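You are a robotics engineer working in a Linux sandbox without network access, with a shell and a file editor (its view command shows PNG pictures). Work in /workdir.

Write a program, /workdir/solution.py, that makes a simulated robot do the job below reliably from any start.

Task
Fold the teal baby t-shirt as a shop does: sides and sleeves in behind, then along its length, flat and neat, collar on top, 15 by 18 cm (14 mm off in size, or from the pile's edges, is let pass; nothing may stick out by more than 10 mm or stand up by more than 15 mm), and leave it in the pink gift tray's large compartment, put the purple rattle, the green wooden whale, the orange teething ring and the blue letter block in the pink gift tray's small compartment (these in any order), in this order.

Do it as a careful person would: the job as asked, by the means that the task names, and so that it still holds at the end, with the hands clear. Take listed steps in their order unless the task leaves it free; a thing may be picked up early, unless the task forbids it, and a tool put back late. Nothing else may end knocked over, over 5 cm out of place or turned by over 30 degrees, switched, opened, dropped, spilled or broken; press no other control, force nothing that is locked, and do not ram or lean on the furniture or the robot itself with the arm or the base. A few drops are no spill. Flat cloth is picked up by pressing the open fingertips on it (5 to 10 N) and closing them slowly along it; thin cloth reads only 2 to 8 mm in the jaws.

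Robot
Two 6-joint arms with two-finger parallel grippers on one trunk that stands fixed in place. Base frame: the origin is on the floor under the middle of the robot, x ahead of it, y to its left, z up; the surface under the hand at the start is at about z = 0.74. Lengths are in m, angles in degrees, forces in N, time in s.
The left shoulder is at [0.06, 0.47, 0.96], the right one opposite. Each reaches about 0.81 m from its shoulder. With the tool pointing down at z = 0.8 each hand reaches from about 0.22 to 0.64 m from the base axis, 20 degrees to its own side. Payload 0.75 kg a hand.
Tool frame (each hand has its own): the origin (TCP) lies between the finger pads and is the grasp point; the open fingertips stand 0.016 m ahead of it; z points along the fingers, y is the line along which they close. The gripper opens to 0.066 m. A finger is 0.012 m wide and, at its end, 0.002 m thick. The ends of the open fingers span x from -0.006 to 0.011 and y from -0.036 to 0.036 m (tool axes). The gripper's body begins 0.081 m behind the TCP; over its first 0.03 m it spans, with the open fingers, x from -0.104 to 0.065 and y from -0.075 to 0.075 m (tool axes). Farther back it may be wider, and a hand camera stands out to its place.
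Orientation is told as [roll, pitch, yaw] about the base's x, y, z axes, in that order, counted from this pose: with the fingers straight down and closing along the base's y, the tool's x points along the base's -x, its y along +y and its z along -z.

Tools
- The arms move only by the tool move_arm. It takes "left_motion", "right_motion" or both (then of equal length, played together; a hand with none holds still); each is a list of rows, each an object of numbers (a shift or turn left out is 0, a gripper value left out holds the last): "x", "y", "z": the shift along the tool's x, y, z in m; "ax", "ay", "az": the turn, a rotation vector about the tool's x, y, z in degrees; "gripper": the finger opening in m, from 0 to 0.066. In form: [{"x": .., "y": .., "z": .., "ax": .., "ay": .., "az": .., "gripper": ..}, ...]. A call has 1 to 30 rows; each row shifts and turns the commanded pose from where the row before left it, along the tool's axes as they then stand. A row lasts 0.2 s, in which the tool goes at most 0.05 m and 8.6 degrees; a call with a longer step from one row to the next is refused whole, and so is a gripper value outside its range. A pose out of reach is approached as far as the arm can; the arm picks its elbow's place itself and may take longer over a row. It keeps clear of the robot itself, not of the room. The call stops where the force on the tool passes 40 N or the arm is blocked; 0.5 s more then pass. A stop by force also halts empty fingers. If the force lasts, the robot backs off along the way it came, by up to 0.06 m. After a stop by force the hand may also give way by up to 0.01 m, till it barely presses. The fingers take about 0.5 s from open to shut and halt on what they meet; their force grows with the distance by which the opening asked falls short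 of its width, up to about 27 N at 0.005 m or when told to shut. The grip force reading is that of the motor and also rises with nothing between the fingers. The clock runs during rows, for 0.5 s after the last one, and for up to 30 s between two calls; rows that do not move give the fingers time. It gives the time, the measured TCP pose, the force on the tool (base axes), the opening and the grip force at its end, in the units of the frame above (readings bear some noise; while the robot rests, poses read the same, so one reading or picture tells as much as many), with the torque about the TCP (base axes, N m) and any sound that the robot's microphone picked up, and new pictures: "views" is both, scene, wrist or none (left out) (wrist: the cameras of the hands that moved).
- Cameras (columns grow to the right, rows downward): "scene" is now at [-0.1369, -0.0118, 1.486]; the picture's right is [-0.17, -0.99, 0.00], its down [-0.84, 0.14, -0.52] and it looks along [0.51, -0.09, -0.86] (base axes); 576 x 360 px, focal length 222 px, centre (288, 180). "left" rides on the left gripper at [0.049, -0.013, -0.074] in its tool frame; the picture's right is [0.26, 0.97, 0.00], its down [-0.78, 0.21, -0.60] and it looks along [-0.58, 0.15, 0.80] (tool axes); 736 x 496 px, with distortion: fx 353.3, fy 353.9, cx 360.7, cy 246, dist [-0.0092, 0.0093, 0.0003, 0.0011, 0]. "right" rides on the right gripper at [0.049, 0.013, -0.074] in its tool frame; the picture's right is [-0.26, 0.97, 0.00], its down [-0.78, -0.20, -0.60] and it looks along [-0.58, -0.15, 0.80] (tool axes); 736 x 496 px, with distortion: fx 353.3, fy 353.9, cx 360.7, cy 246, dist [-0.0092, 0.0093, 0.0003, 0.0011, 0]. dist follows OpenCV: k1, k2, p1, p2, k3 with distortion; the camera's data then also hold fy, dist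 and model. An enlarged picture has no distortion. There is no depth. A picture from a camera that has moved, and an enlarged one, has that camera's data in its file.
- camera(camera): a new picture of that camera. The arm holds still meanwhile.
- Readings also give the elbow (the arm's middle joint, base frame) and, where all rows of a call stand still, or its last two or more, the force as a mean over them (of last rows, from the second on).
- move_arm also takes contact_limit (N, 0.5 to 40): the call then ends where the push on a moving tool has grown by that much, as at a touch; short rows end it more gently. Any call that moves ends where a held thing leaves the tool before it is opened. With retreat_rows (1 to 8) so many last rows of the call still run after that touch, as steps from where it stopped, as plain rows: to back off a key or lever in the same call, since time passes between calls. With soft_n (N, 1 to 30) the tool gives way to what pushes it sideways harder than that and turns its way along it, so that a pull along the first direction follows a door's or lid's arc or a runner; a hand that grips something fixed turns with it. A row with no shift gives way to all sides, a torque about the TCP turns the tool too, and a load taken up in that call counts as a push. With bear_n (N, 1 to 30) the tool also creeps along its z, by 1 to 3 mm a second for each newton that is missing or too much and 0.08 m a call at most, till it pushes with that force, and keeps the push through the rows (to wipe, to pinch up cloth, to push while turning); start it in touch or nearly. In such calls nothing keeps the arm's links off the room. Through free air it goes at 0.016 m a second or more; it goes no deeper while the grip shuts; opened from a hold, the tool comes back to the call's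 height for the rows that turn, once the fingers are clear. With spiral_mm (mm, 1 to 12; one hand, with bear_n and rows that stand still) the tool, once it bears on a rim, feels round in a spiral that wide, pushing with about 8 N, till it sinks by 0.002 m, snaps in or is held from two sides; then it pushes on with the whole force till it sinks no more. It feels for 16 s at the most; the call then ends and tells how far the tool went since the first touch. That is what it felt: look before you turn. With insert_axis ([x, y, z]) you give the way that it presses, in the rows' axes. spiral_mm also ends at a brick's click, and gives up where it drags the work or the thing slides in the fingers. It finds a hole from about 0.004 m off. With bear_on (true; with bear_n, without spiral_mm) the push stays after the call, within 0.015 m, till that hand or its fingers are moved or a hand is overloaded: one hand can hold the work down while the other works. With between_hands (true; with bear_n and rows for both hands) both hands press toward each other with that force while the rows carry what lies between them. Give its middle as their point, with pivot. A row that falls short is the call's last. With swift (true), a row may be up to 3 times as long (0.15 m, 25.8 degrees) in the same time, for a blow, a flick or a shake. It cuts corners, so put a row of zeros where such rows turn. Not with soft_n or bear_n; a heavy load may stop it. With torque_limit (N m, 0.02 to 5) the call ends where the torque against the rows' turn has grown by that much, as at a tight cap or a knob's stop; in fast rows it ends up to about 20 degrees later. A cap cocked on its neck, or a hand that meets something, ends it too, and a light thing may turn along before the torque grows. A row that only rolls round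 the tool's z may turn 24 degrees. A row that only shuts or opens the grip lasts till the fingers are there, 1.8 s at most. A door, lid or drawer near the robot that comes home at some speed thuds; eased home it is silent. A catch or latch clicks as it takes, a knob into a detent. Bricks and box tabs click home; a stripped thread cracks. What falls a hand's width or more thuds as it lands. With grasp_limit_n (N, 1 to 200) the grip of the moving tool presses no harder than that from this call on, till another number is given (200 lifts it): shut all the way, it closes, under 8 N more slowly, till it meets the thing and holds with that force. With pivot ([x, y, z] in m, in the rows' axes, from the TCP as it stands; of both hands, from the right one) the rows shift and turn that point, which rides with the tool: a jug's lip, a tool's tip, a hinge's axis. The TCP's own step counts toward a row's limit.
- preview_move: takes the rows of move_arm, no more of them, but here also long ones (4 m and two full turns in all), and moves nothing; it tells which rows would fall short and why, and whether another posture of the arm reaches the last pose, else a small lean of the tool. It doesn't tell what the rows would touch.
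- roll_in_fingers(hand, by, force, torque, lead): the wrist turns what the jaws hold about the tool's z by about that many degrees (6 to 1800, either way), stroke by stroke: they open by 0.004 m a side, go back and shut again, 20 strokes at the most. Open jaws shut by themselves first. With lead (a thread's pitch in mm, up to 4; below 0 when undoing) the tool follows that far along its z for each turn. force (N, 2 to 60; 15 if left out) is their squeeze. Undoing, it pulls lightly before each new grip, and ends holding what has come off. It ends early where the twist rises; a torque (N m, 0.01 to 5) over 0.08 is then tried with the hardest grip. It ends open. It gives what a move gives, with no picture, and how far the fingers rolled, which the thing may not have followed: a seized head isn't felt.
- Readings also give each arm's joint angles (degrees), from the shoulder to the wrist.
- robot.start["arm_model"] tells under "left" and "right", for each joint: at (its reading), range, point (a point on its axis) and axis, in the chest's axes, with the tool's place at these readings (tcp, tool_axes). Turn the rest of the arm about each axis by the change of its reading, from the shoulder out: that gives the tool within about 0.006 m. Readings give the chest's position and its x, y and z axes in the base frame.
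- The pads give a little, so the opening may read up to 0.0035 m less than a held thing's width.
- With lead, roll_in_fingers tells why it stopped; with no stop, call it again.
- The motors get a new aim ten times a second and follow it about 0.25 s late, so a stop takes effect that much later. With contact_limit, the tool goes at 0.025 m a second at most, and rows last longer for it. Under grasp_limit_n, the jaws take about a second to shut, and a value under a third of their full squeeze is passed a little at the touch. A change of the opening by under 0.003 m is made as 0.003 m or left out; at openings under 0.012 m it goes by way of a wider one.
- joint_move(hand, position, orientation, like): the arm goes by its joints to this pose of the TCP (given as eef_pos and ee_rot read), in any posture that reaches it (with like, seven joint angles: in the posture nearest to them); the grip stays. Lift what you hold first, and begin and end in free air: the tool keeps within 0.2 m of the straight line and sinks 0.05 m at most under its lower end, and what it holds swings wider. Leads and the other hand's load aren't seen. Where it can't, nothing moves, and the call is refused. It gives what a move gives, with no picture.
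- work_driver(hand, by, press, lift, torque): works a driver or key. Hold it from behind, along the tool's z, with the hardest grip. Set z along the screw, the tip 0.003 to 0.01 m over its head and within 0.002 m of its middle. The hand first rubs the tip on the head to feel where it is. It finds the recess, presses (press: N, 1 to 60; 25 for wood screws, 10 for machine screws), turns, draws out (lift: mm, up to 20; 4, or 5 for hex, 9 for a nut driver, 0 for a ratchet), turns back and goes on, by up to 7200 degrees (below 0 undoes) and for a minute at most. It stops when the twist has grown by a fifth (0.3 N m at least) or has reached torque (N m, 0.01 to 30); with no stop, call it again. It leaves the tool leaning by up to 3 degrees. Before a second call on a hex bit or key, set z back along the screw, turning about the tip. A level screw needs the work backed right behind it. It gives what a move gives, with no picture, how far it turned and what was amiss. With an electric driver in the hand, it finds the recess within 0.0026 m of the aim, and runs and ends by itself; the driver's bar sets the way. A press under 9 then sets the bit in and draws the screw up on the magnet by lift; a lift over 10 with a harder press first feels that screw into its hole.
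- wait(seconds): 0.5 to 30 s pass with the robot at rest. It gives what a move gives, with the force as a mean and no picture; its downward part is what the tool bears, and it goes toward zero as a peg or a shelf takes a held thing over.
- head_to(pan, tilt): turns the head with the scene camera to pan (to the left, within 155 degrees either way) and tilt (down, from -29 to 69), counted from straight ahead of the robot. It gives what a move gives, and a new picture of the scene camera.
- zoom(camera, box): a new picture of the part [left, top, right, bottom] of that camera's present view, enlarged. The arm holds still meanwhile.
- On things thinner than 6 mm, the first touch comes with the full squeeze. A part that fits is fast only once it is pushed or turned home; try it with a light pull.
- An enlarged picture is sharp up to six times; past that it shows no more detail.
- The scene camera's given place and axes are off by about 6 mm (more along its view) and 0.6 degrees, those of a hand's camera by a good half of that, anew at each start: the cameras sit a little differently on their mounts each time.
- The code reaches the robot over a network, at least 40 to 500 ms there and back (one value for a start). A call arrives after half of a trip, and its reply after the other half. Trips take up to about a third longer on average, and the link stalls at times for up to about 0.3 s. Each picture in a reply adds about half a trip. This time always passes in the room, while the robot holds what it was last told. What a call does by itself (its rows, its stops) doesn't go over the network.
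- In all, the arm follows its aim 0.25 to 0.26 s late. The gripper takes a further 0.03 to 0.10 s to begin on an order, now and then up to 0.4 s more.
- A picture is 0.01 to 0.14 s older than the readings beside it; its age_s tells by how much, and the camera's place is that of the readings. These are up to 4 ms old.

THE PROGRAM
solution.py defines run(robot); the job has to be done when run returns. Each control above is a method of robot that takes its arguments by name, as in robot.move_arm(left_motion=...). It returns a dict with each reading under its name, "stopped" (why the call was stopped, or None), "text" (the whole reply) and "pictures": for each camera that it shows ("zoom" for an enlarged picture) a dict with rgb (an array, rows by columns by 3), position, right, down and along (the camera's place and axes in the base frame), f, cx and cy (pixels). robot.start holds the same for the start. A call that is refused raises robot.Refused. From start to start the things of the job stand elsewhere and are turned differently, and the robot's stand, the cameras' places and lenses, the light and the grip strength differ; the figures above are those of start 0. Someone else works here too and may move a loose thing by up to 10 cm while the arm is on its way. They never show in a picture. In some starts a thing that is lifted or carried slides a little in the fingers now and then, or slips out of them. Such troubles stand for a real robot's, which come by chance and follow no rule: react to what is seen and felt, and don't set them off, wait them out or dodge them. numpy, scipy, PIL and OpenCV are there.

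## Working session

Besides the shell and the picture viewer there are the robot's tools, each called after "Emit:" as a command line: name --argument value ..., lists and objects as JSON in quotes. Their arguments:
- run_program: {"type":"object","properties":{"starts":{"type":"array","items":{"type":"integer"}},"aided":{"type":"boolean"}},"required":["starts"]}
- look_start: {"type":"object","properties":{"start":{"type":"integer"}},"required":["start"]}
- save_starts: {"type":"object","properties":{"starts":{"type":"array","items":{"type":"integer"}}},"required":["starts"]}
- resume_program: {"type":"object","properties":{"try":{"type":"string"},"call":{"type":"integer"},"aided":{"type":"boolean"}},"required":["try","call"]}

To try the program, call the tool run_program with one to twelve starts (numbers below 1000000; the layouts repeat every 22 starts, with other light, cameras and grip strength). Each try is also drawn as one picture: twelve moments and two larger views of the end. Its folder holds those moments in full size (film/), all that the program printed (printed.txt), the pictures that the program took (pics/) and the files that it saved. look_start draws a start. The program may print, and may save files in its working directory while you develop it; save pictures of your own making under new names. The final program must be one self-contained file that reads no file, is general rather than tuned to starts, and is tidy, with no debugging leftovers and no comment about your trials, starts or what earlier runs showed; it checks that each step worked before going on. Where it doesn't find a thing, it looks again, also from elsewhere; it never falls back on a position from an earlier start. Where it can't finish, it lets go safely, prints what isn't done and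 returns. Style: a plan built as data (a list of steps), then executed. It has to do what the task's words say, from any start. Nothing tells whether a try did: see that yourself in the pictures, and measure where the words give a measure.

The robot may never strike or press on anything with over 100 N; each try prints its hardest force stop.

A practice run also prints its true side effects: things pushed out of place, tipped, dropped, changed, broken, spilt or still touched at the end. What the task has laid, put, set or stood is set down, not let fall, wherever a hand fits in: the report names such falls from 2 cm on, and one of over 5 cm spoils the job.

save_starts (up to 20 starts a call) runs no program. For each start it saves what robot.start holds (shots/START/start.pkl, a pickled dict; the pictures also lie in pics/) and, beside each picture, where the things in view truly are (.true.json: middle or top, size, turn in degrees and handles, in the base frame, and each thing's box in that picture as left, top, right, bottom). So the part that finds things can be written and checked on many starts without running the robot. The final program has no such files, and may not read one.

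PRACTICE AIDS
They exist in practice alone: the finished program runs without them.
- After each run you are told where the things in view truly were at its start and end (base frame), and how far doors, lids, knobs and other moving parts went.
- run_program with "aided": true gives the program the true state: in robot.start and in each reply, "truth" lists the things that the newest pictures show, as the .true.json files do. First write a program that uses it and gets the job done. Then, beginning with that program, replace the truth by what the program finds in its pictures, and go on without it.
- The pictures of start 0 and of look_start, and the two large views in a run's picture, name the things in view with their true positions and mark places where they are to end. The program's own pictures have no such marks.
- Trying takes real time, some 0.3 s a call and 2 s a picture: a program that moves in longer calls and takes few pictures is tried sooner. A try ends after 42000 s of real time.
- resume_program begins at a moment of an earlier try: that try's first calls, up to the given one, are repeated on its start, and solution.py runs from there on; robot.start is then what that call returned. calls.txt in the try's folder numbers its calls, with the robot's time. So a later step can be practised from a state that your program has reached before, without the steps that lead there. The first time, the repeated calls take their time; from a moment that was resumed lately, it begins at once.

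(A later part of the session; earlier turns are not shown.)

View /workdir/tmp/a.png

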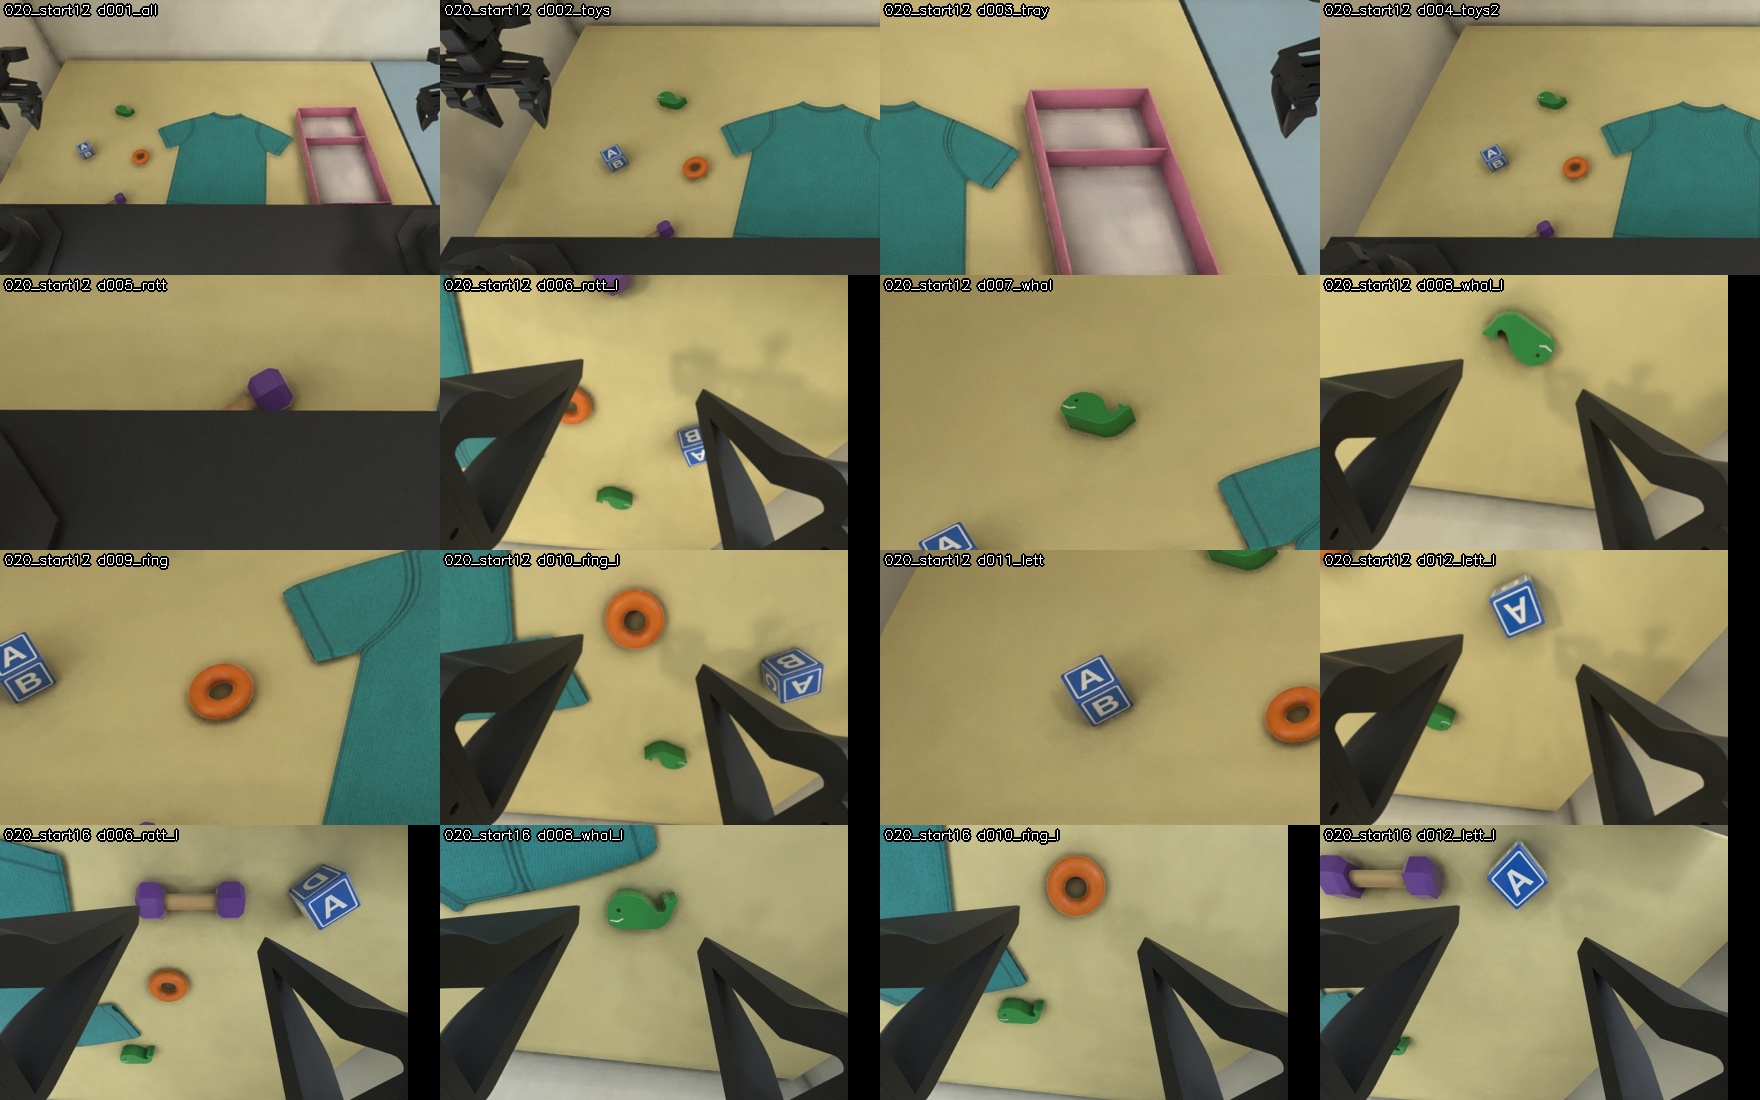

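```bash
cd /workdir && for k in 4 26 48 70 92 114; do echo "== $k"; grep -E '^# (goal|short|done|slid|tilts)' runs/012_start$k/log.txt | sed 's/array//g; s/Frame//g' | cut -c3-130; done; grep -E '^(carry|fold_side)' runs/012_start114/log.txt | cut -c1-170
```

```text
== 4
goal (0.2989, -0.0758, 22.0) got (0.2935, -0.0701, 20.1)
tilts [8, 11] [30, 0]
short (0.2848, -0.0572, 20.2) 1.0 575 fold (([0.072 , 0.0726]), ([0.02, 0.29]))
done (0.2818, -0.0555, 20.7) 1.0 478 fold (([0.0718, 0.0719]), ([0.02, 0.31]))
slid (0.2745, 0.0733, -12.3) 1.0 480 fold (([0.0791, 0.0769]), ([0.02, 0.31]))
goal (0.2803, 0.0774, -14.0)
tilts [8, 12] [31, 0]
short (0.2735, 0.0696, -12.8) 1.0 397 fold (([0.0938, 0.0864]), ([0.02, 0.28]))
done (0.2727, 0.0686, -12.8) 0.95 400 fold (([0.0933, 0.0838]), ([0.02, 0.31]))
== 26
goal (0.2989, -0.0758, 22.0) got (0.2949, -0.0715, 20.4)
tilts [8, 9] [29, 0]
short (0.2867, -0.0592, 20.9) 1.0 577 fold (([0.077, 0.073]), ([0.02, 0.31]))
done (0.2841, -0.0623, 22.1) 1.0 473 fold (([0.0782, 0.0721]), ([0.02, 0.31]))
slid (0.2737, 0.0727, -11.9) 1.0 482 fold (([0.0799, 0.0773]), ([0.02, 0.31]))
goal (0.2803, 0.0774, -14.0)
tilts [8, 11] [30, 0]
short (0.2716, 0.0662, -11.8) 1.0 423 fold (([0.0852, 0.0858]), ([0.02, 0.29]))
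done (0.2701, 0.0629, -10.6) 0.95 401 fold (([0.0848, 0.0871]), ([0.02, 0.31]))
== 48
goal (0.2989, -0.0758, 22.0) got (0.2927, -0.0681, 19.9)
tilts [8, 12] [30, 25]
short (0.2877, -0.0624, 21.6) 1.0 776 fold (([0.0577, 0.1463]), ([0.19, 0.3 ]))
done (0.2880, -0.0635, 21.7) 1.0 478 fold (([0.0864, 0.0795]), ([0.02, 0.31]))
slid (0.2839, -0.0122, 11.4) 0.73 487 fold (([0.0846, 0.0749]), ([0.02, 0.31]))
goal (0.2803, 0.0774, -14.0)
tilts [8, 49] [33, 25]
short (0.2986, 0.0048, 5.7) 1.0 785 fold (([0.1382, 0.16  ]), ([0.02, 0.31]))
done (0.2952, 0.0239, 1.9) 0.84 498 fold (([0.1361, 0.1688]), ([0.02, 0.31]))
== 70
goal (0.2989, -0.0758, 22.0) got (0.2919, -0.0671, 19.4)
tilts [4, 6] [29, 0]
short (0.2907, -0.0599, 20.1) 1.0 411 fold (([0.1237, 0.1678]), ([0.02, 0.31]))
done (0.2903, -0.0611, 20.3) 1.0 559 fold (([0.1238, 0.1686]), ([0.02, 0.31]))
slid (0.2706, 0.0715, -11.5) 1.0 583 fold (([0.1189, 0.1674]), ([0.02, 0.31]))
goal (0.2803, 0.0774, -14.0)
tilts [4, 5] [48, 0]
== 92
goal (0.2989, -0.0758, 22.0) got (0.2899, -0.0684, 19.9)
tilts [12, 18] [29, 25]
short (0.2860, -0.0600, 20.7) 1.0 665 fold (([0.0814, 0.0756]), ([0.02, 0.3 ]))
done (0.2847, -0.0614, 21.2) 1.0 480 fold (([0.0837, 0.0765]), ([0.02, 0.31]))
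slid (0.2779, 0.0729, -12.5) 1.0 488 fold (([0.0864, 0.0823]), ([0.02, 0.31]))
goal (0.2803, 0.0774, -14.0)
tilts [12, 21] [35, 25]
short (0.2763, 0.0686, -12.6) 1.0 438 fold (([0.0913, 0.081 ]), ([0.02, 0.26]))
done (0.2769, 0.0681, -11.4) 0.94 408 fold (([0.0879, 0.0843]), ([0.02, 0.31]))
== 114
goal (0.3100, -0.0713, 22.0) got (0.3025, -0.0649, 19.8)
tilts [8, 11] [31, 25]
short (0.2989, -0.0579, 21.5) 1.0 661 fold (([0.0817, 0.0687]), ([0.02, 0.28]))
done (0.2973, -0.0585, 22.4) 1.0 473 fold (([0.0808, 0.0701]), ([0.02, 0.31]))
slid (0.2854, 0.0673, -11.5) 1.0 484 fold (([0.084 , 0.0749]), ([0.02, 0.31]))
goal (0.2920, 0.0745, -14.0)
tilts [8, 14] [32, 25]
short (0.2813, 0.0578, -10.9) 1.0 422 fold (([0.0812, 0.081 ]), ([0.02, 0.28]))
done (0.2811, 0.0599, -11.5) 0.97 778 fold (([0.0812, 0.0809]), ([0.02, 0.31]))
carry_ove w276 t63.2 | l [449 199 755] e[ -3   3 -11] r[1 1 0] F[ 4 -3 -5] o2.2 g32 | r [274  61 747] e[ -1  -4 -11] r[-1  0  0] F[ 1  4 -4] o1.2 g24 
carry_ove w420 t67.4 | l [527  16 764] e[1 4 0] r[0 0 1] F[-12  11   2] o2.2 g32 | r [301   2 771] e[2 4 7] r[1 0 0] F[0 1 2] o1.0 g24 
fold_side w465 t68.8 | l [530  11 753] e[3 4 1] r[1 0 0] F[-10  12   5] o2.2 g32 | r [302  -9 759] e[2 5 7] r[ 1 -1  0] F[1 1 3] o1.0 g23 
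fold_side w494 t70.3 | l [530   9 753] e[3 2 1] r[0 0 0] F[-8  9  3] o24.1 g0 | r [303 -10 758] e[2 4 6] r[1 0 0] F[0 1 2] o24.1 g0 
carry_ove w780 t110.5 | r [ 468 -169  752] e[ -4  -2 -11] r[0 2 0] F[ 4  2 -6] o2.2 g34 | l [278 -67 746] e[  1   3 -13] r[1 0 0] F[  5 -19  -3] o2.0 g30 
carry_ove w827 t114.5 | r [516  10 774] e[ 1 -2  2] r[ 0  1 -1] F[-10 -12   3] o2.2 g33 | l [296  14 769] e[ 3 -1  5] r[ 0 -1  0] F[ 2 -2  3] o1.2 g28 
fold_side w838 t115.8 | r [517  25 763] e[1 0 3] r[0 0 0] F[3 3 1] o2.2 g33 | l [296  24 756] e[ 3 -2  4] r[ 0 -1  0] F[ 2 -2  2] o1.2 g28 
fold_side w852 t117.4 | r [517  24 762] e[1 0 2] r[0 0 0] F[-2 -3  2] o24.2 g0 | l [297  24 754] e[ 3 -1  2] r[ 0 -1  0] F[ 2 -2  2] o24.2 g0 
```

```bash
cd /workdir; ls; ls dev; ls runs | tail -30; wc -l dev/*.py; cat dev/core.py
```

```text
dev
pics
runs
shots
solution.py
start0
tmp
an1.py
an2.py
an3.py
an4.py
an5.py
an6.py
an7.py
an8.py
base.py
cloth.py
core.py
e1.py
e10.py
e11.py
e12.py
e13.py
e14.py
e2.py
e3.py
e4.py
e5.py
e6.py
e7.py
e8.py
e9.py
sheet.py
010_start176
010_start22
010_start44
010_start66
010_start88
011_start22
011_start44
011_start66
011_start88
012_start114
012_start26
012_start4
012_start48
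012_start70
012_start92
013_start114
014_start114
015_start114
016_start114
017_start114
018_start114
019_start114
020_start1
020_start12
020_start15
020_start16
020_start2
020_start21
020_start6
020_start9
   11 dev/an1.py
   54 dev/an2.py
   18 dev/an3.py
   38 dev/an4.py
   30 dev/an5.py
   31 dev/an6.py
    8 dev/an7.py
   15 dev/an8.py
  110 dev/base.py
  120 dev/cloth.py
  521 dev/core.py
   22 dev/e1.py
   91 dev/e10.py
  110 dev/e11.py
  113 dev/e12.py
  123 dev/e13.py
   19 dev/e14.py
   19 dev/e2.py
   67 dev/e3.py
   37 dev/e4.py
   47 dev/e5.py
   43 dev/e6.py
   25 dev/e7.py
   47 dev/e8.py
   31 dev/e9.py
   16 dev/sheet.py
 1766 total
import cv2
import numpy as np
from scipy.optimize import least_squares
from scipy.spatial.transform import Rotation
import time, os, pickle  #dbg

# ---------------------------------------------------------------- geometry

TABLE = 0.74                    # height of the table top
CLOTH = TABLE + 0.004           # height of the flat shirt's edge
UP = np.array([0.0, 0.0, 1.0])
DOWN = np.diag([-1.0, 1.0, -1.0])   # tool axes with the fingers straight down
HANDS = ("left", "right")
SIDE = {"left": 1, "right": -1}
OTHER = {"left": "right", "right": "left"}


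class Failure(Exception):
    """A step could not be done."""


def vec(*values):
    return np.array(values, float)


def turn(rotvec):
    return Rotation.from_rotvec(rotvec).as_matrix()


def rotvec(matrix):
    return Rotation.from_matrix(matrix).as_rotvec()


def orient(heading, tilt=0.0, roll=0.0):
    """Tool axes: fingers down, leaning by tilt toward heading, closing across it."""
    return Rotation.from_euler("ZYX", [heading, -tilt, roll], degrees=True).as_matrix() @ DOWN


def unit(degrees):
    return vec(np.cos(np.radians(degrees)), np.sin(np.radians(degrees)), 0.0)


def bearing(direction):
    return np.degrees(np.arctan2(direction[1], direction[0]))


def wrap(angle, period=360.0):
    return (angle + period / 2) % period - period / 2


class Frame:
    """A place on the table: u runs along the angle, v to its left."""

    def __init__(self, x, y, angle):
        self.origin, self.angle = vec(x, y, TABLE), angle
        self.u, self.v = unit(angle), unit(angle + 90)

    def at(self, u, v, height=0.0):
        return self.origin + u * self.u + v * self.v + height * UP

    def local(self, points):
        offset = np.asarray(points)[..., :2] - self.origin[:2]
        return np.stack([offset @ self.u[:2], offset @ self.v[:2]], -1)
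    def __repr__(self): return 'Frame(%.4f, %.4f, %.1f)' % (*self.origin[:2], self.angle)  #dbg


def outline_distance(points, polygon):
    """Signed distance of 2D points from a closed polygon."""
    edge = np.roll(polygon, -1, 0) - polygon
    offset = points[:, None] - polygon
    share = np.clip((offset * edge).sum(-1) / (edge * edge).sum(-1), 0, 1)
    offset = offset - share[..., None] * edge
    distance = np.hypot(offset[..., 0], offset[..., 1])
    rows, nearest = np.arange(len(points)), distance.argmin(1)
    edge, offset = edge[nearest], offset[rows, nearest]
    return distance[rows, nearest] * np.sign(edge[:, 0] * offset[:, 1] - edge[:, 1] * offset[:, 0])


# -------------------------------------------------------------- kinematics

UPPER_ARM, FOREARM, HAND = 0.3059, 0.3, 0.216   # HAND: wrist to fingertips
TIP = 0.016                                     # fingertips ahead of the TCP
TOOL_IN_WRIST = np.array([[0.0, 0, 1], [0, 1, 0], [-1, 0, 0]])
STIFFNESS = vec(60, 265, 227, 14, 40, 14)       # of the joints, N m per radian


class Arm:
    """One arm. A pose is (middle of the fingertips, tool axes)."""

    def __init__(self, name, reply):
        self.name = name
        self.shoulder = vec(*reply["chest position"]) + vec(*reply["arm_model"][name]["point"][1])
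        self.errors = np.zeros(12)          # joint zeros, camera shift, camera turn
        self.command = self.reading(reply)  # as the motors count it
        self.trim = np.zeros(3)             # added to every aim, against friction and sag
        self.aim = self.command

    def reading(self, reply):
        axes = Rotation.from_euler("xyz", reply[self.name + "_ee_rot"], degrees=True).as_matrix() @ DOWN
        return vec(*reply[self.name + "_eef_pos"]) + TIP * axes[:, 2], axes

    def joints(self, pose):
        wrist = pose[0] - HAND * pose[1][:, 2] - self.shoulder
        out, span = np.hypot(wrist[0], wrist[1]), np.linalg.norm(wrist)
        azimuth = np.arctan2(wrist[1], wrist[0])
        cosine = (UPPER_ARM ** 2 + span ** 2 - FOREARM ** 2) / (2 * UPPER_ARM * span)
        upper = np.arctan2(wrist[2], out) + np.arccos(np.clip(cosine, -1, 1))
        fore = np.arctan2(wrist[2] - UPPER_ARM * np.sin(upper), out - UPPER_ARM * np.cos(upper))
        base = Rotation.from_euler("ZY", [azimuth, -fore]).as_matrix()
        hand = Rotation.from_matrix(base.T @ pose[1] @ TOOL_IN_WRIST.T).as_euler("XYX")
        return vec(azimuth, upper, fore - upper, *hand)

    def pose(self, joints):
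        azimuth, upper, fore = joints[0], joints[1], joints[1] + joints[2]
        axes = (Rotation.from_euler("ZY", [azimuth, -fore]) * Rotation.from_euler("XYX", joints[3:])).as_matrix()
        axes = axes @ TOOL_IN_WRIST
        out = UPPER_ARM * np.cos(upper) + FOREARM * np.cos(fore)
        height = UPPER_ARM * np.sin(upper) + FOREARM * np.sin(fore)
        return self.shoulder + vec(out * np.cos(azimuth), out * np.sin(azimuth), height) + HAND * axes[:, 2], axes

    def true(self, read):
        return self.pose(self.joints(read) + self.errors[:6])

    def as_read(self, true):
        return self.pose(self.joints(true) - self.errors[:6])

    def pushing(self, pose, force):
        """The aim at which the soft joints keep the fingertips at the pose while they push with the force."""
        joints = self.joints(pose)
        levers = np.array([self.pose(joints + step)[0] - self.pose(joints)[0] for step in 1e-5 * np.eye(6)]) / 1e-5
        return self.pose(joints + levers @ force / STIFFNESS)

    def reaches(self, pose):
        span = np.linalg.norm(pose[0] - HAND * pose[1][:, 2] - self.shoulder)
        return span < 0.583 and self.joints(pose)[1] > np.radians(13.5)

    def leaned(self, tip, axes, toward=None, most=48):
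        """The pose with the least further lean (outward, or toward a heading) that is in reach."""
        toward = bearing(tip - self.shoulder) if toward is None else toward
        for lean in np.arange(0, most + 0.1, 1.0):
            pose = tip, turn(np.radians(lean) * unit(toward - 90)) @ axes
            if self.reaches(pose):
                break
        return pose

    def level(self, tip, heading, most=48):
        """A pose in reach whose fingers close along the table, across the heading."""
        outward = abs(wrap(bearing(tip - self.shoulder) - heading)) < 90
        return self.leaned(tip, orient(heading), heading if outward else heading + 180, most)


# ----------------------------------------------------------------- cameras

class View:
    """A picture with its camera's corrected place and axes."""

    def __init__(self, picture, arm=None, reply=None):
        self.rgb, self.arm = picture["rgb"], arm
        self.focal = vec(picture["f"], picture.get("fy", picture["f"]))
        self.centre = vec(picture["cx"], picture["cy"])
        self.dist = np.array(picture.get("dist", np.zeros(5)), float)
        left, _, right = np.linalg.svd(np.stack([picture["right"], picture["down"], picture["along"]], 1))
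        self.given = vec(*picture["position"]), left @ right
        if arm:
            read = arm.reading(reply)
            self.joints = arm.joints(read)
            self.given = read[1].T @ (self.given[0] - read[0]), read[1].T @ self.given[1]
        self.place, self.axes = self.given

    def correct(self, errors):
        """Apply a mount's shift and turn, preceded for a hand camera by the joint zeros."""
        self.place, self.axes = self.given[0] + errors[-6:-3], turn(errors[-3:]) @ self.given[1]
        if self.arm:
            self.tool = self.arm.pose(self.joints + errors[:6])
            self.place, self.axes = self.tool[0] + self.tool[1] @ self.place, self.tool[1] @ self.axes
        return self

    def rays(self, pixels):
        flat = (np.atleast_2d(pixels) + 0.5 - self.centre) / self.focal
        if self.dist.any():
            flat = cv2.undistortPoints(flat[:, None], np.eye(3), self.dist)[:, 0]
        return np.column_stack([flat, np.ones(len(flat))])

    def meet(self, rays, height):
        rays = rays @ self.axes.T
        return self.place + rays * ((height - self.place[2]) / np.minimum(rays[:, 2], -1e-3))[:, None]

    def points(self, pixels, height):
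        return self.meet(self.rays(pixels), height)

    def pixels(self, points):
        local = (np.atleast_2d(points) - self.place) @ self.axes
        flat = local[:, :2] / np.maximum(local[:, 2:], 1e-3)
        radius2 = (flat ** 2).sum(1, keepdims=True)
        return flat * (1 + self.dist[0] * radius2 + self.dist[1] * radius2 ** 2) * self.focal + self.centre - 0.5

    def shares(self):
        """Red, green and blue shares of each pixel, and its brightness."""
        rgb = cv2.GaussianBlur(self.rgb, (0, 0), 0.8).astype(np.float32)
        total = rgb.sum(-1) + 1
        return rgb[..., 0] / total, rgb[..., 1] / total, rgb[..., 2] / total, total


def box(size):
    return np.ones((size, size), np.uint8)


def cloth_mask(view):
    red, green, blue, total = view.shares()
    mask = (green - red > 0.09) & (blue - red > 0.07) & (abs(green - blue) < 0.085) & (total > 80)
    return cv2.morphologyEx(mask.astype(np.uint8), cv2.MORPH_OPEN, box(3))


def table_mask(view):
    red, green, blue, total = view.shares()
    mask = (red - blue > 0.05) & (green - blue > 0.05) & (abs(red - green) < 0.06) & (total > 170)
    return mask.astype(np.uint8)


def cloth_edge(view, ground=None, count=150):
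    """Pixels (to a fraction) where the shirt borders on the ground, by default the table."""
    cloth = cloth_mask(view)
    ground = table_mask(view) if ground is None else ground
    outlines = [c[:, 0] for c in cv2.findContours(cloth, cv2.RETR_EXTERNAL, cv2.CHAIN_APPROX_NONE)[0]
                if cv2.contourArea(c) > 300]
    if not outlines:
        return np.zeros((0, 2))
    col, row = np.concatenate(outlines).T
    beside = cv2.dilate(cv2.erode(ground, box(3)), box(11))
    foreign = cv2.dilate(cv2.erode(1 - (cloth | ground), box(5)), box(13))
    keep = (beside[row, col] > 0) & (foreign[row, col] == 0)
    keep &= (col > 4) & (row > 4) & (col < cloth.shape[1] - 5) & (row < cloth.shape[0] - 5)
    stride = max(1, keep.sum() // count)
    col, row = col[keep][::stride], row[keep][::stride]
    if not len(col):
        return np.zeros((0, 2))
    soft = cv2.GaussianBlur(cloth.astype(np.float32), (0, 0), 2)
    normal = -np.stack([cv2.Sobel(soft, -1, 1, 0)[row, col], cv2.Sobel(soft, -1, 0, 1)[row, col]], -1)
    normal /= np.linalg.norm(normal, axis=1, keepdims=True) + 1e-9
    pixels, steps = np.column_stack([col, row]), np.arange(-3, 4.01, 0.25)
    across = (pixels[:, None] + steps[:, None] * normal[:, None]).astype(np.float32)
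    red = cv2.GaussianBlur(view.rgb[..., 0].astype(np.float32), (0, 0), 0.8)
    rise = np.maximum(np.diff(cv2.remap(red, across[..., 0], across[..., 1], cv2.INTER_LINEAR), axis=1), 0) ** 2
    return pixels + normal * (rise @ (steps[1:] - 0.125) / (rise.sum(1) + 1e-9))[:, None]


# The flat shirt's outline: u from the hem to the collar, v to the side.
HALF_SHIRT = np.array([(0.0, 0.1356), (0.2055, 0.1358), (0.1911, 0.1729), (0.2666, 0.2208), (0.2955, 0.1717),
                       (0.3151, 0.1331), (0.3475, 0.0593), (0.3585, 0.0462), (0.3474, 0.0243)])
SHIRT = np.concatenate([HALF_SHIRT, [(0.3442, 0.0)], HALF_SHIRT[::-1] * [1, -1]])
SHIRT_MIDDLE = 0.183


def fit_outline(points, polygon, guess, within=0.004):
    """The frame in which the polygon fits the points, and the share of points that lie on it."""
    state = vec(*guess.origin[:2], guess.angle)
    for scale in (0.01, within / 4):
        fit = least_squares(lambda s: outline_distance(Frame(*s).local(points), polygon) / scale, state,
                            x_scale=[0.01, 0.01, 3], loss="cauchy", max_nfev=30)
        state = fit.x
    return Frame(*state), np.mean(abs(fit.fun) < 4)


def fingertip_corners(views):
    """The outer corner of each open fingertip: (point in tool axes, pixel) pairs."""
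    brightest = np.max([cv2.GaussianBlur(view.rgb, (0, 0), 0.7).max(-1) for view in views], 0).astype(np.float32)
    view, found = views[0], []
    for side in (1, -1):
        corner = vec(0.008, 0.033 * side, 0)
        col, row = np.round(view.pixels(view.tool[0] + view.tool[1] @ corner)[0]).astype(int)
        patch = cv2.resize(brightest[row - 40:row + 40, col - 40:col + 40], None, fx=4, fy=4)
        dark = patch < (np.percentile(patch, 4) + np.percentile(patch, 50)) / 2
        count, labels, stats, _ = cv2.connectedComponentsWithStats(dark.astype(np.uint8))
        if count > 1:
            rows, cols = np.nonzero(labels == 1 + stats[1:, 4].argmax())
            score = -rows - cols * side * (0.15 if side == SIDE[view.arm.name] else 1.0)
            best = score > score.max() - 2
            found.append((corner, (vec(cols[best].mean(), rows[best].mean()) + 0.5) / 4 - 40.5 + (col, row)))
    return found


# ------------------------------------------------------------------- robot

OPEN = 0.066


class Rig:
    """The robot, moved and read in true base coordinates."""

    def __init__(self, robot):
        self.robot, self.reply = robot, robot.start
        self.arms = {hand: Arm(hand, robot.start) for hand in HANDS}
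        self.scene_errors = np.zeros(6)
        self.scene = View(robot.start["pictures"]["scene"])
        self.t0 = time.time(); self.count = 0; self.trace = []; self.truth = robot.start.get('truth')  #dbg

    def where(self, hand):
        return self.arms[hand].true(self.arms[hand].reading(self.reply))

    def force(self, hand):
        return vec(*self.reply.get(hand + "_mean force", self.reply[hand + "_contact_force"]))

    def opening(self, hand):
        return self.reply[hand + "_opening"]

    def play(self, paths, **options):
        """Run {hand: [(tip, axes, opening or None), ...]}, a row each. Returns why it stopped, or None."""
        length = max(map(len, paths.values()))
        at = {hand: self.arms[hand].aim for hand in paths}
        rows = {hand: [] for hand in paths}
        for k in range(length):
            goals = {hand: path[min(k, len(path) - 1)] for hand, path in paths.items()}
            for hand, part in self.line(at, goals, 0.042, 8).items():
                rows[hand] += [(tip, axes, goals[hand][2]) for tip, axes, _ in part]
            at = goals
        for first in range(0, len(next(iter(rows.values()))), 30):
            motions, commands = {}, {}
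            for hand in paths:
                arm = self.arms[hand]
                commands[hand], motions[hand + "_motion"] = arm.command, []
                for tip, axes, opening in rows[hand][first:first + 30]:
                    before, after = commands[hand], arm.as_read((tip + arm.trim, axes))
                    shift = before[1].T @ (after[0] - TIP * after[1][:, 2] - before[0] + TIP * before[1][:, 2])
                    spin = np.degrees(rotvec(before[1].T @ after[1]))
                    row = {key: round(float(value), 6)
                           for key, value in zip(("x", "y", "z", "ax", "ay", "az"), (*shift, *spin))}
                    motions[hand + "_motion"].append(row if opening is None else {**row, "gripper": float(opening)})
                    commands[hand] = after
            self.reply = self.robot.move_arm(**motions, **options)
            for hand, command in commands.items():
                arm = self.arms[hand]
                arm.command = command
                if self.reply["stopped"] or hand + " hand out of reach" in self.reply["text"]:
                    arm.command, arm.trim = arm.reading(self.reply), np.zeros(3)
                tip, axes = arm.true(arm.command)
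                arm.aim = tip - arm.trim, axes
            self.log_move(paths)  #dbg
            if self.reply["stopped"]:
                return self.reply["stopped"]
        return None

    def line(self, starts, goals, step=0.035, spin=7.5, opening=None):
        """Straight paths of equal length from starts to goals."""
        spins = {hand: rotvec(starts[hand][1].T @ goals[hand][1]) for hand in goals}
        rows = int(np.ceil(max(max(np.linalg.norm(goals[hand][0] - starts[hand][0]) / step,
                                   np.degrees(np.linalg.norm(spins[hand])) / spin, 1) for hand in goals)))
        return {hand: [(starts[hand][0] + (goals[hand][0] - starts[hand][0]) * k / rows,
                        starts[hand][1] @ turn(spins[hand] * k / rows), opening) for k in range(1, rows + 1)]
                for hand in goals}

    def go(self, *stages, step=0.035, spin=7.5, opening=None, rest=0, **options):
        """Move through the stages, each {hand: pose}, in straight lines."""
        at = {hand: self.arms[hand].aim for stage in stages for hand in stage}
        paths = {hand: [] for hand in at}
        for stage in stages:
            for hand, path in self.line(at, {**at, **stage}, step, spin, opening).items():
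                paths[hand] += path
            at.update(stage)
        return self.play({hand: path + path[-1:] * rest for hand, path in paths.items()}, **options)

    def shifted(self, hands, shift):
        return {hand: (self.arms[hand].aim[0] + shift, self.arms[hand].aim[1]) for hand in hands}

    def jaws(self, hands, openings, **options):
        return self.play({hand: [(*self.arms[hand].aim, opening) for opening in openings] for hand in hands},
                         **options)

    def settle(self, hands, within=0.0015, weights=(1, 1, 1), tries=3):
        """Trim the commands until the fingertips stand at their aims."""
        for _ in range(tries):
            misses = {hand: (self.arms[hand].aim[0] - self.where(hand)[0]) * weights for hand in hands}
            misses = {hand: miss for hand, miss in misses.items() if np.linalg.norm(miss) > within}
            if not misses:
                return
            for hand, miss in misses.items():
                self.arms[hand].trim = np.clip(self.arms[hand].trim + miss, -0.015, 0.015)
            self.jaws(misses, [None])

    def turn_head(self, pan, tilt):
        self.reply = self.robot.head_to(pan=pan, tilt=tilt)
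        self.scene = View(self.reply["pictures"]["scene"]).correct(self.scene_errors)

    def look(self, point, width):
        """An enlarged scene picture that spans about this width at the point."""
        rows, cols = self.scene.rgb.shape[:2]
        half = width / 2 * self.scene.focal[0] / ((point - self.scene.place) @ self.scene.axes[:, 2])
        half = np.clip(half, cols / 12, cols / 2) * vec(1, rows / cols)
        middle = np.clip(self.scene.pixels(point)[0], half, vec(cols, rows) - half)
        reply = self.robot.zoom(camera="scene", box=[int(round(v)) for v in (*(middle - half), *(middle + half))])
        self.truth = reply.get('truth')  #dbg
        return View(reply["pictures"]["zoom"]).correct(self.scene_errors)

    def look_with(self, hand):
        picture = self.robot.camera(camera=hand)["pictures"][hand]
        return View(picture, self.arms[hand], self.reply).correct(self.arms[hand].errors)

    def calibrate(self, scene_views, hand_views, shirt):
        """Find the arms' and cameras' errors that make all views agree on the flat shirt."""
        views = scene_views + hand_views["left"] + hand_views["right"]
        rays = [view.rays(pixels) if len(pixels) else np.zeros((0, 3))
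                for view in views for pixels in [cloth_edge(view, count=70)]]
        corners = {hand: fingertip_corners(hand_views[hand]) for hand in HANDS}
        arm_spread = vec(0.012, 0.006, 0.008, 0.04, 0.025, 0.04, *[0.002] * 3, *[0.005] * 3)
        spread = np.concatenate([[0.004] * 3, [0.007] * 3, arm_spread, arm_spread])
        parts = {None: slice(3, 9), self.arms["left"]: slice(9, 21), self.arms["right"]: slice(21, 33)}

        def misfit(state, scale):
            frame, terms = Frame(*state[:3]), [state[3:] / spread]
            for view, ray in zip(views, rays):
                view.correct(state[parts[view.arm]])
                error = outline_distance(frame.local(view.meet(ray, CLOTH)), SHIRT) / scale
                terms.append(0.4 * np.sign(error) * np.sqrt(np.log1p(error ** 2)))
            for hand in HANDS:
                view = hand_views[hand][0]
                for corner, pixel in corners[hand]:
                    error = (view.pixels(view.tool[0] + view.tool[1] @ corner)[0] - pixel) / 8000 / scale
                    terms.append(3 * np.arctan(error / 3))
            return np.concatenate(terms)

        state = np.concatenate([shirt.origin[:2], [shirt.angle], np.zeros(30)])
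        for scale in (0.015, 0.004, 0.0012):
            state = least_squares(misfit, state, args=(scale,), x_scale=[0.01, 0.01, 1, *spread], max_nfev=8).x
        misfit(state, scale)
        shirt = Frame(*state[:3])
        agreement = [np.mean(abs(outline_distance(shirt.local(view.meet(ray, CLOTH)), SHIRT)) < 0.004)
                     for view, ray in zip(views, rays) if len(ray)]
        self.scene_errors = state[parts[None]]
        self.scene.correct(self.scene_errors)
        for arm in self.arms.values():
            arm.errors, arm.trim = state[parts[arm]], np.zeros(3)
            arm.aim = arm.true(arm.command)
        self.note('calib', shirt, np.round(agreement, 2), [len(r) for r in rays], '\n ', np.round(state[3:9] * ([1000] * 3 + [57.3] * 3), 1), *[np.round(a.errors * ([57.3] * 6 + [1000] * 3 + [57.3] * 3), 1) for a in self.arms.values()])  #dbg
        return shirt, agreement
#dbg{
    def note(self, *a):
        with open('log.txt', 'a') as f: print('#', *a, file=f)
    def log_move(self, hs):
        import inspect
        names = [f.function for f in inspect.stack(0)[2:6] if f.function not in ('play', 'go', 'jaws', '<lambda>')]
        o = '%-9s w%.0f t%.1f' % (names[0][:9], time.time()-self.t0, self.reply['time'])
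        for h in hs:
            a = self.arms[h]; p, R = self.where(h)
            o += ' | %s %s e%s r%s F%s o%.1f g%.0f' % (h[0], np.round(p*1000).astype(int), np.round((p-a.aim[0])*1000).astype(int), np.round(np.degrees(rotvec(R@a.aim[1].T))).astype(int), np.round(self.force(h)).astype(int), self.opening(h)*1000, self.reply[h+'_grasp_force'])
        extra = [l for l in self.reply['text'].split('\n') if not l.startswith(('left_', 'right_', 'time', 'chest', 'head', 'left joints', 'right joints'))]
        with open('log.txt', 'a') as f: print(o, self.reply['stopped'] or '', *[e[:200] for e in extra if not self.reply['stopped']], file=f)
        with open('trace.pkl', 'ab') as f: pickle.dump((names[0], {k: v for k, v in self.reply.items() if k not in ('pictures', 'truth')}, {h: (a.command, a.aim, a.trim, a.errors) for h, a in self.arms.items()}, self.scene_errors), f)
    def keep(self, view, tag):
        self.count += 1; cv2.imwrite('d%03d_%s.jpg' % (self.count, tag), view.rgb[..., ::-1], [cv2.IMWRITE_JPEG_QUALITY, 95])
        with open('views.pkl', 'ab') as f: pickle.dump((self.count, tag, {k: (v.name if k == 'arm' and v else v) for k, v in view.__dict__.items() if k != 'rgb'}), f)
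        return view
    def snap(self, tag, point, width=0.55): return self.keep(self.look(point, width), tag)
    def snap_hand(self, tag, hand): return self.keep(self.look_with(hand), tag + '_' + hand[0])
    def lean(self, R): return round(float(np.degrees(np.arccos(np.clip(-R[2, 2], -1, 1)))))
    def thing(self, name):
        for t in self.truth or []:
            if t['name'].endswith(name): return t
#dbg}


#dbg{
def start_no(): return int(os.getcwd().split('start')[-1].split('_')[0])
def run_no(): return int(os.path.basename(os.getcwd()).split('_')[0])
def restored(robot, folder, pan=0, tilt=52):
    first = pickle.load(open('/workdir/shots/4/start.pkl', 'rb')); now = robot.start
    robot.start = first; rig = Rig(robot); robot.start = now
    recs = []
    with open('/workdir/runs/%s/trace.pkl' % folder, 'rb') as f:
        while True:
            try: recs.append(pickle.load(f))
            except EOFError: break
    rec = [r for r in recs if r[1]['time'] <= now.get('time', 1e9) + 1e-6][-1]
    rig.reply, rig.scene_errors = rec[1], rec[3]
    for h, a in rig.arms.items(): a.command, a.aim, a.trim, a.errors = rec[2][h]
    rig.turn_head(pan, tilt)
    return rig
#dbg}


def park_pose(hand):
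    return vec(0.3, 0.46 * SIDE[hand], 0.97), orient(0)


def find_shirt(rig):
    """The flat shirt's frame, with its origin in the middle of the hem."""
    for point, width in ((vec(0.45, 0.03, TABLE), 0.85), (vec(0.45, 0.03, TABLE), 1.4)):
        view = rig.look(point, width)
        count, labels, stats, _ = cv2.connectedComponentsWithStats(cloth_mask(view))
        edge = cloth_edge(view)
        if count < 2 or len(edge) < 40:
            continue
        rows, cols = np.nonzero(labels == 1 + stats[1:, 4].argmax())
        middle = view.points(vec(cols.mean(), rows.mean()), CLOTH)[0]
        fits = [fit_outline(view.points(edge, CLOTH), SHIRT, Frame(*(middle - SHIRT_MIDDLE * unit(a))[:2], a), 0.01)
                for a in (0, -30, 30)]
        shirt, share = max(fits, key=lambda fit: fit[1])
        if share > 0.6:
            return shirt
    raise Failure("the flat shirt is not to be seen")


# Places over the shirt from which the left hand's camera sees its outline: u, v, height, heading, tilt.
SURVEY = [(0.03, 0.19, 0.19, -40, 0), (0.03, 0.0, 0.13, 5, 0), (0.15, 0.09, 0.09, -30, 0),
          (0.21, 0.19, 0.11, -95, 0), (0.17, 0.0, 0.11, -50, 22)]


def survey(rig):
    rig.turn_head(0, 52)
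    rig.go({hand: park_pose(hand) for hand in HANDS}, opening=OPEN, step=0.04)
    shirt = find_shirt(rig)
    scene_views = [rig.look(shirt.at(0.17, 0), 0.65)]
    hand_views = {hand: [] for hand in HANDS}
    for hand in HANDS:
        for u, v, height, heading, tilt in SURVEY:
            tip = shirt.at(u, v * SIDE[hand], height)
            tip[0] = max(tip[0], 0.28)
            rig.go({hand: rig.arms[hand].leaned(tip, orient(heading * SIDE[hand], tilt))}, step=0.04, rest=1)
            hand_views[hand].append(rig.look_with(hand))
        rig.go({hand: park_pose(hand)}, step=0.04)
    scene_views.append(rig.look(shirt.at(0.17, 0), 0.65))
    shirt, agreement = rig.calibrate(scene_views, hand_views, shirt)
    return shirt
```

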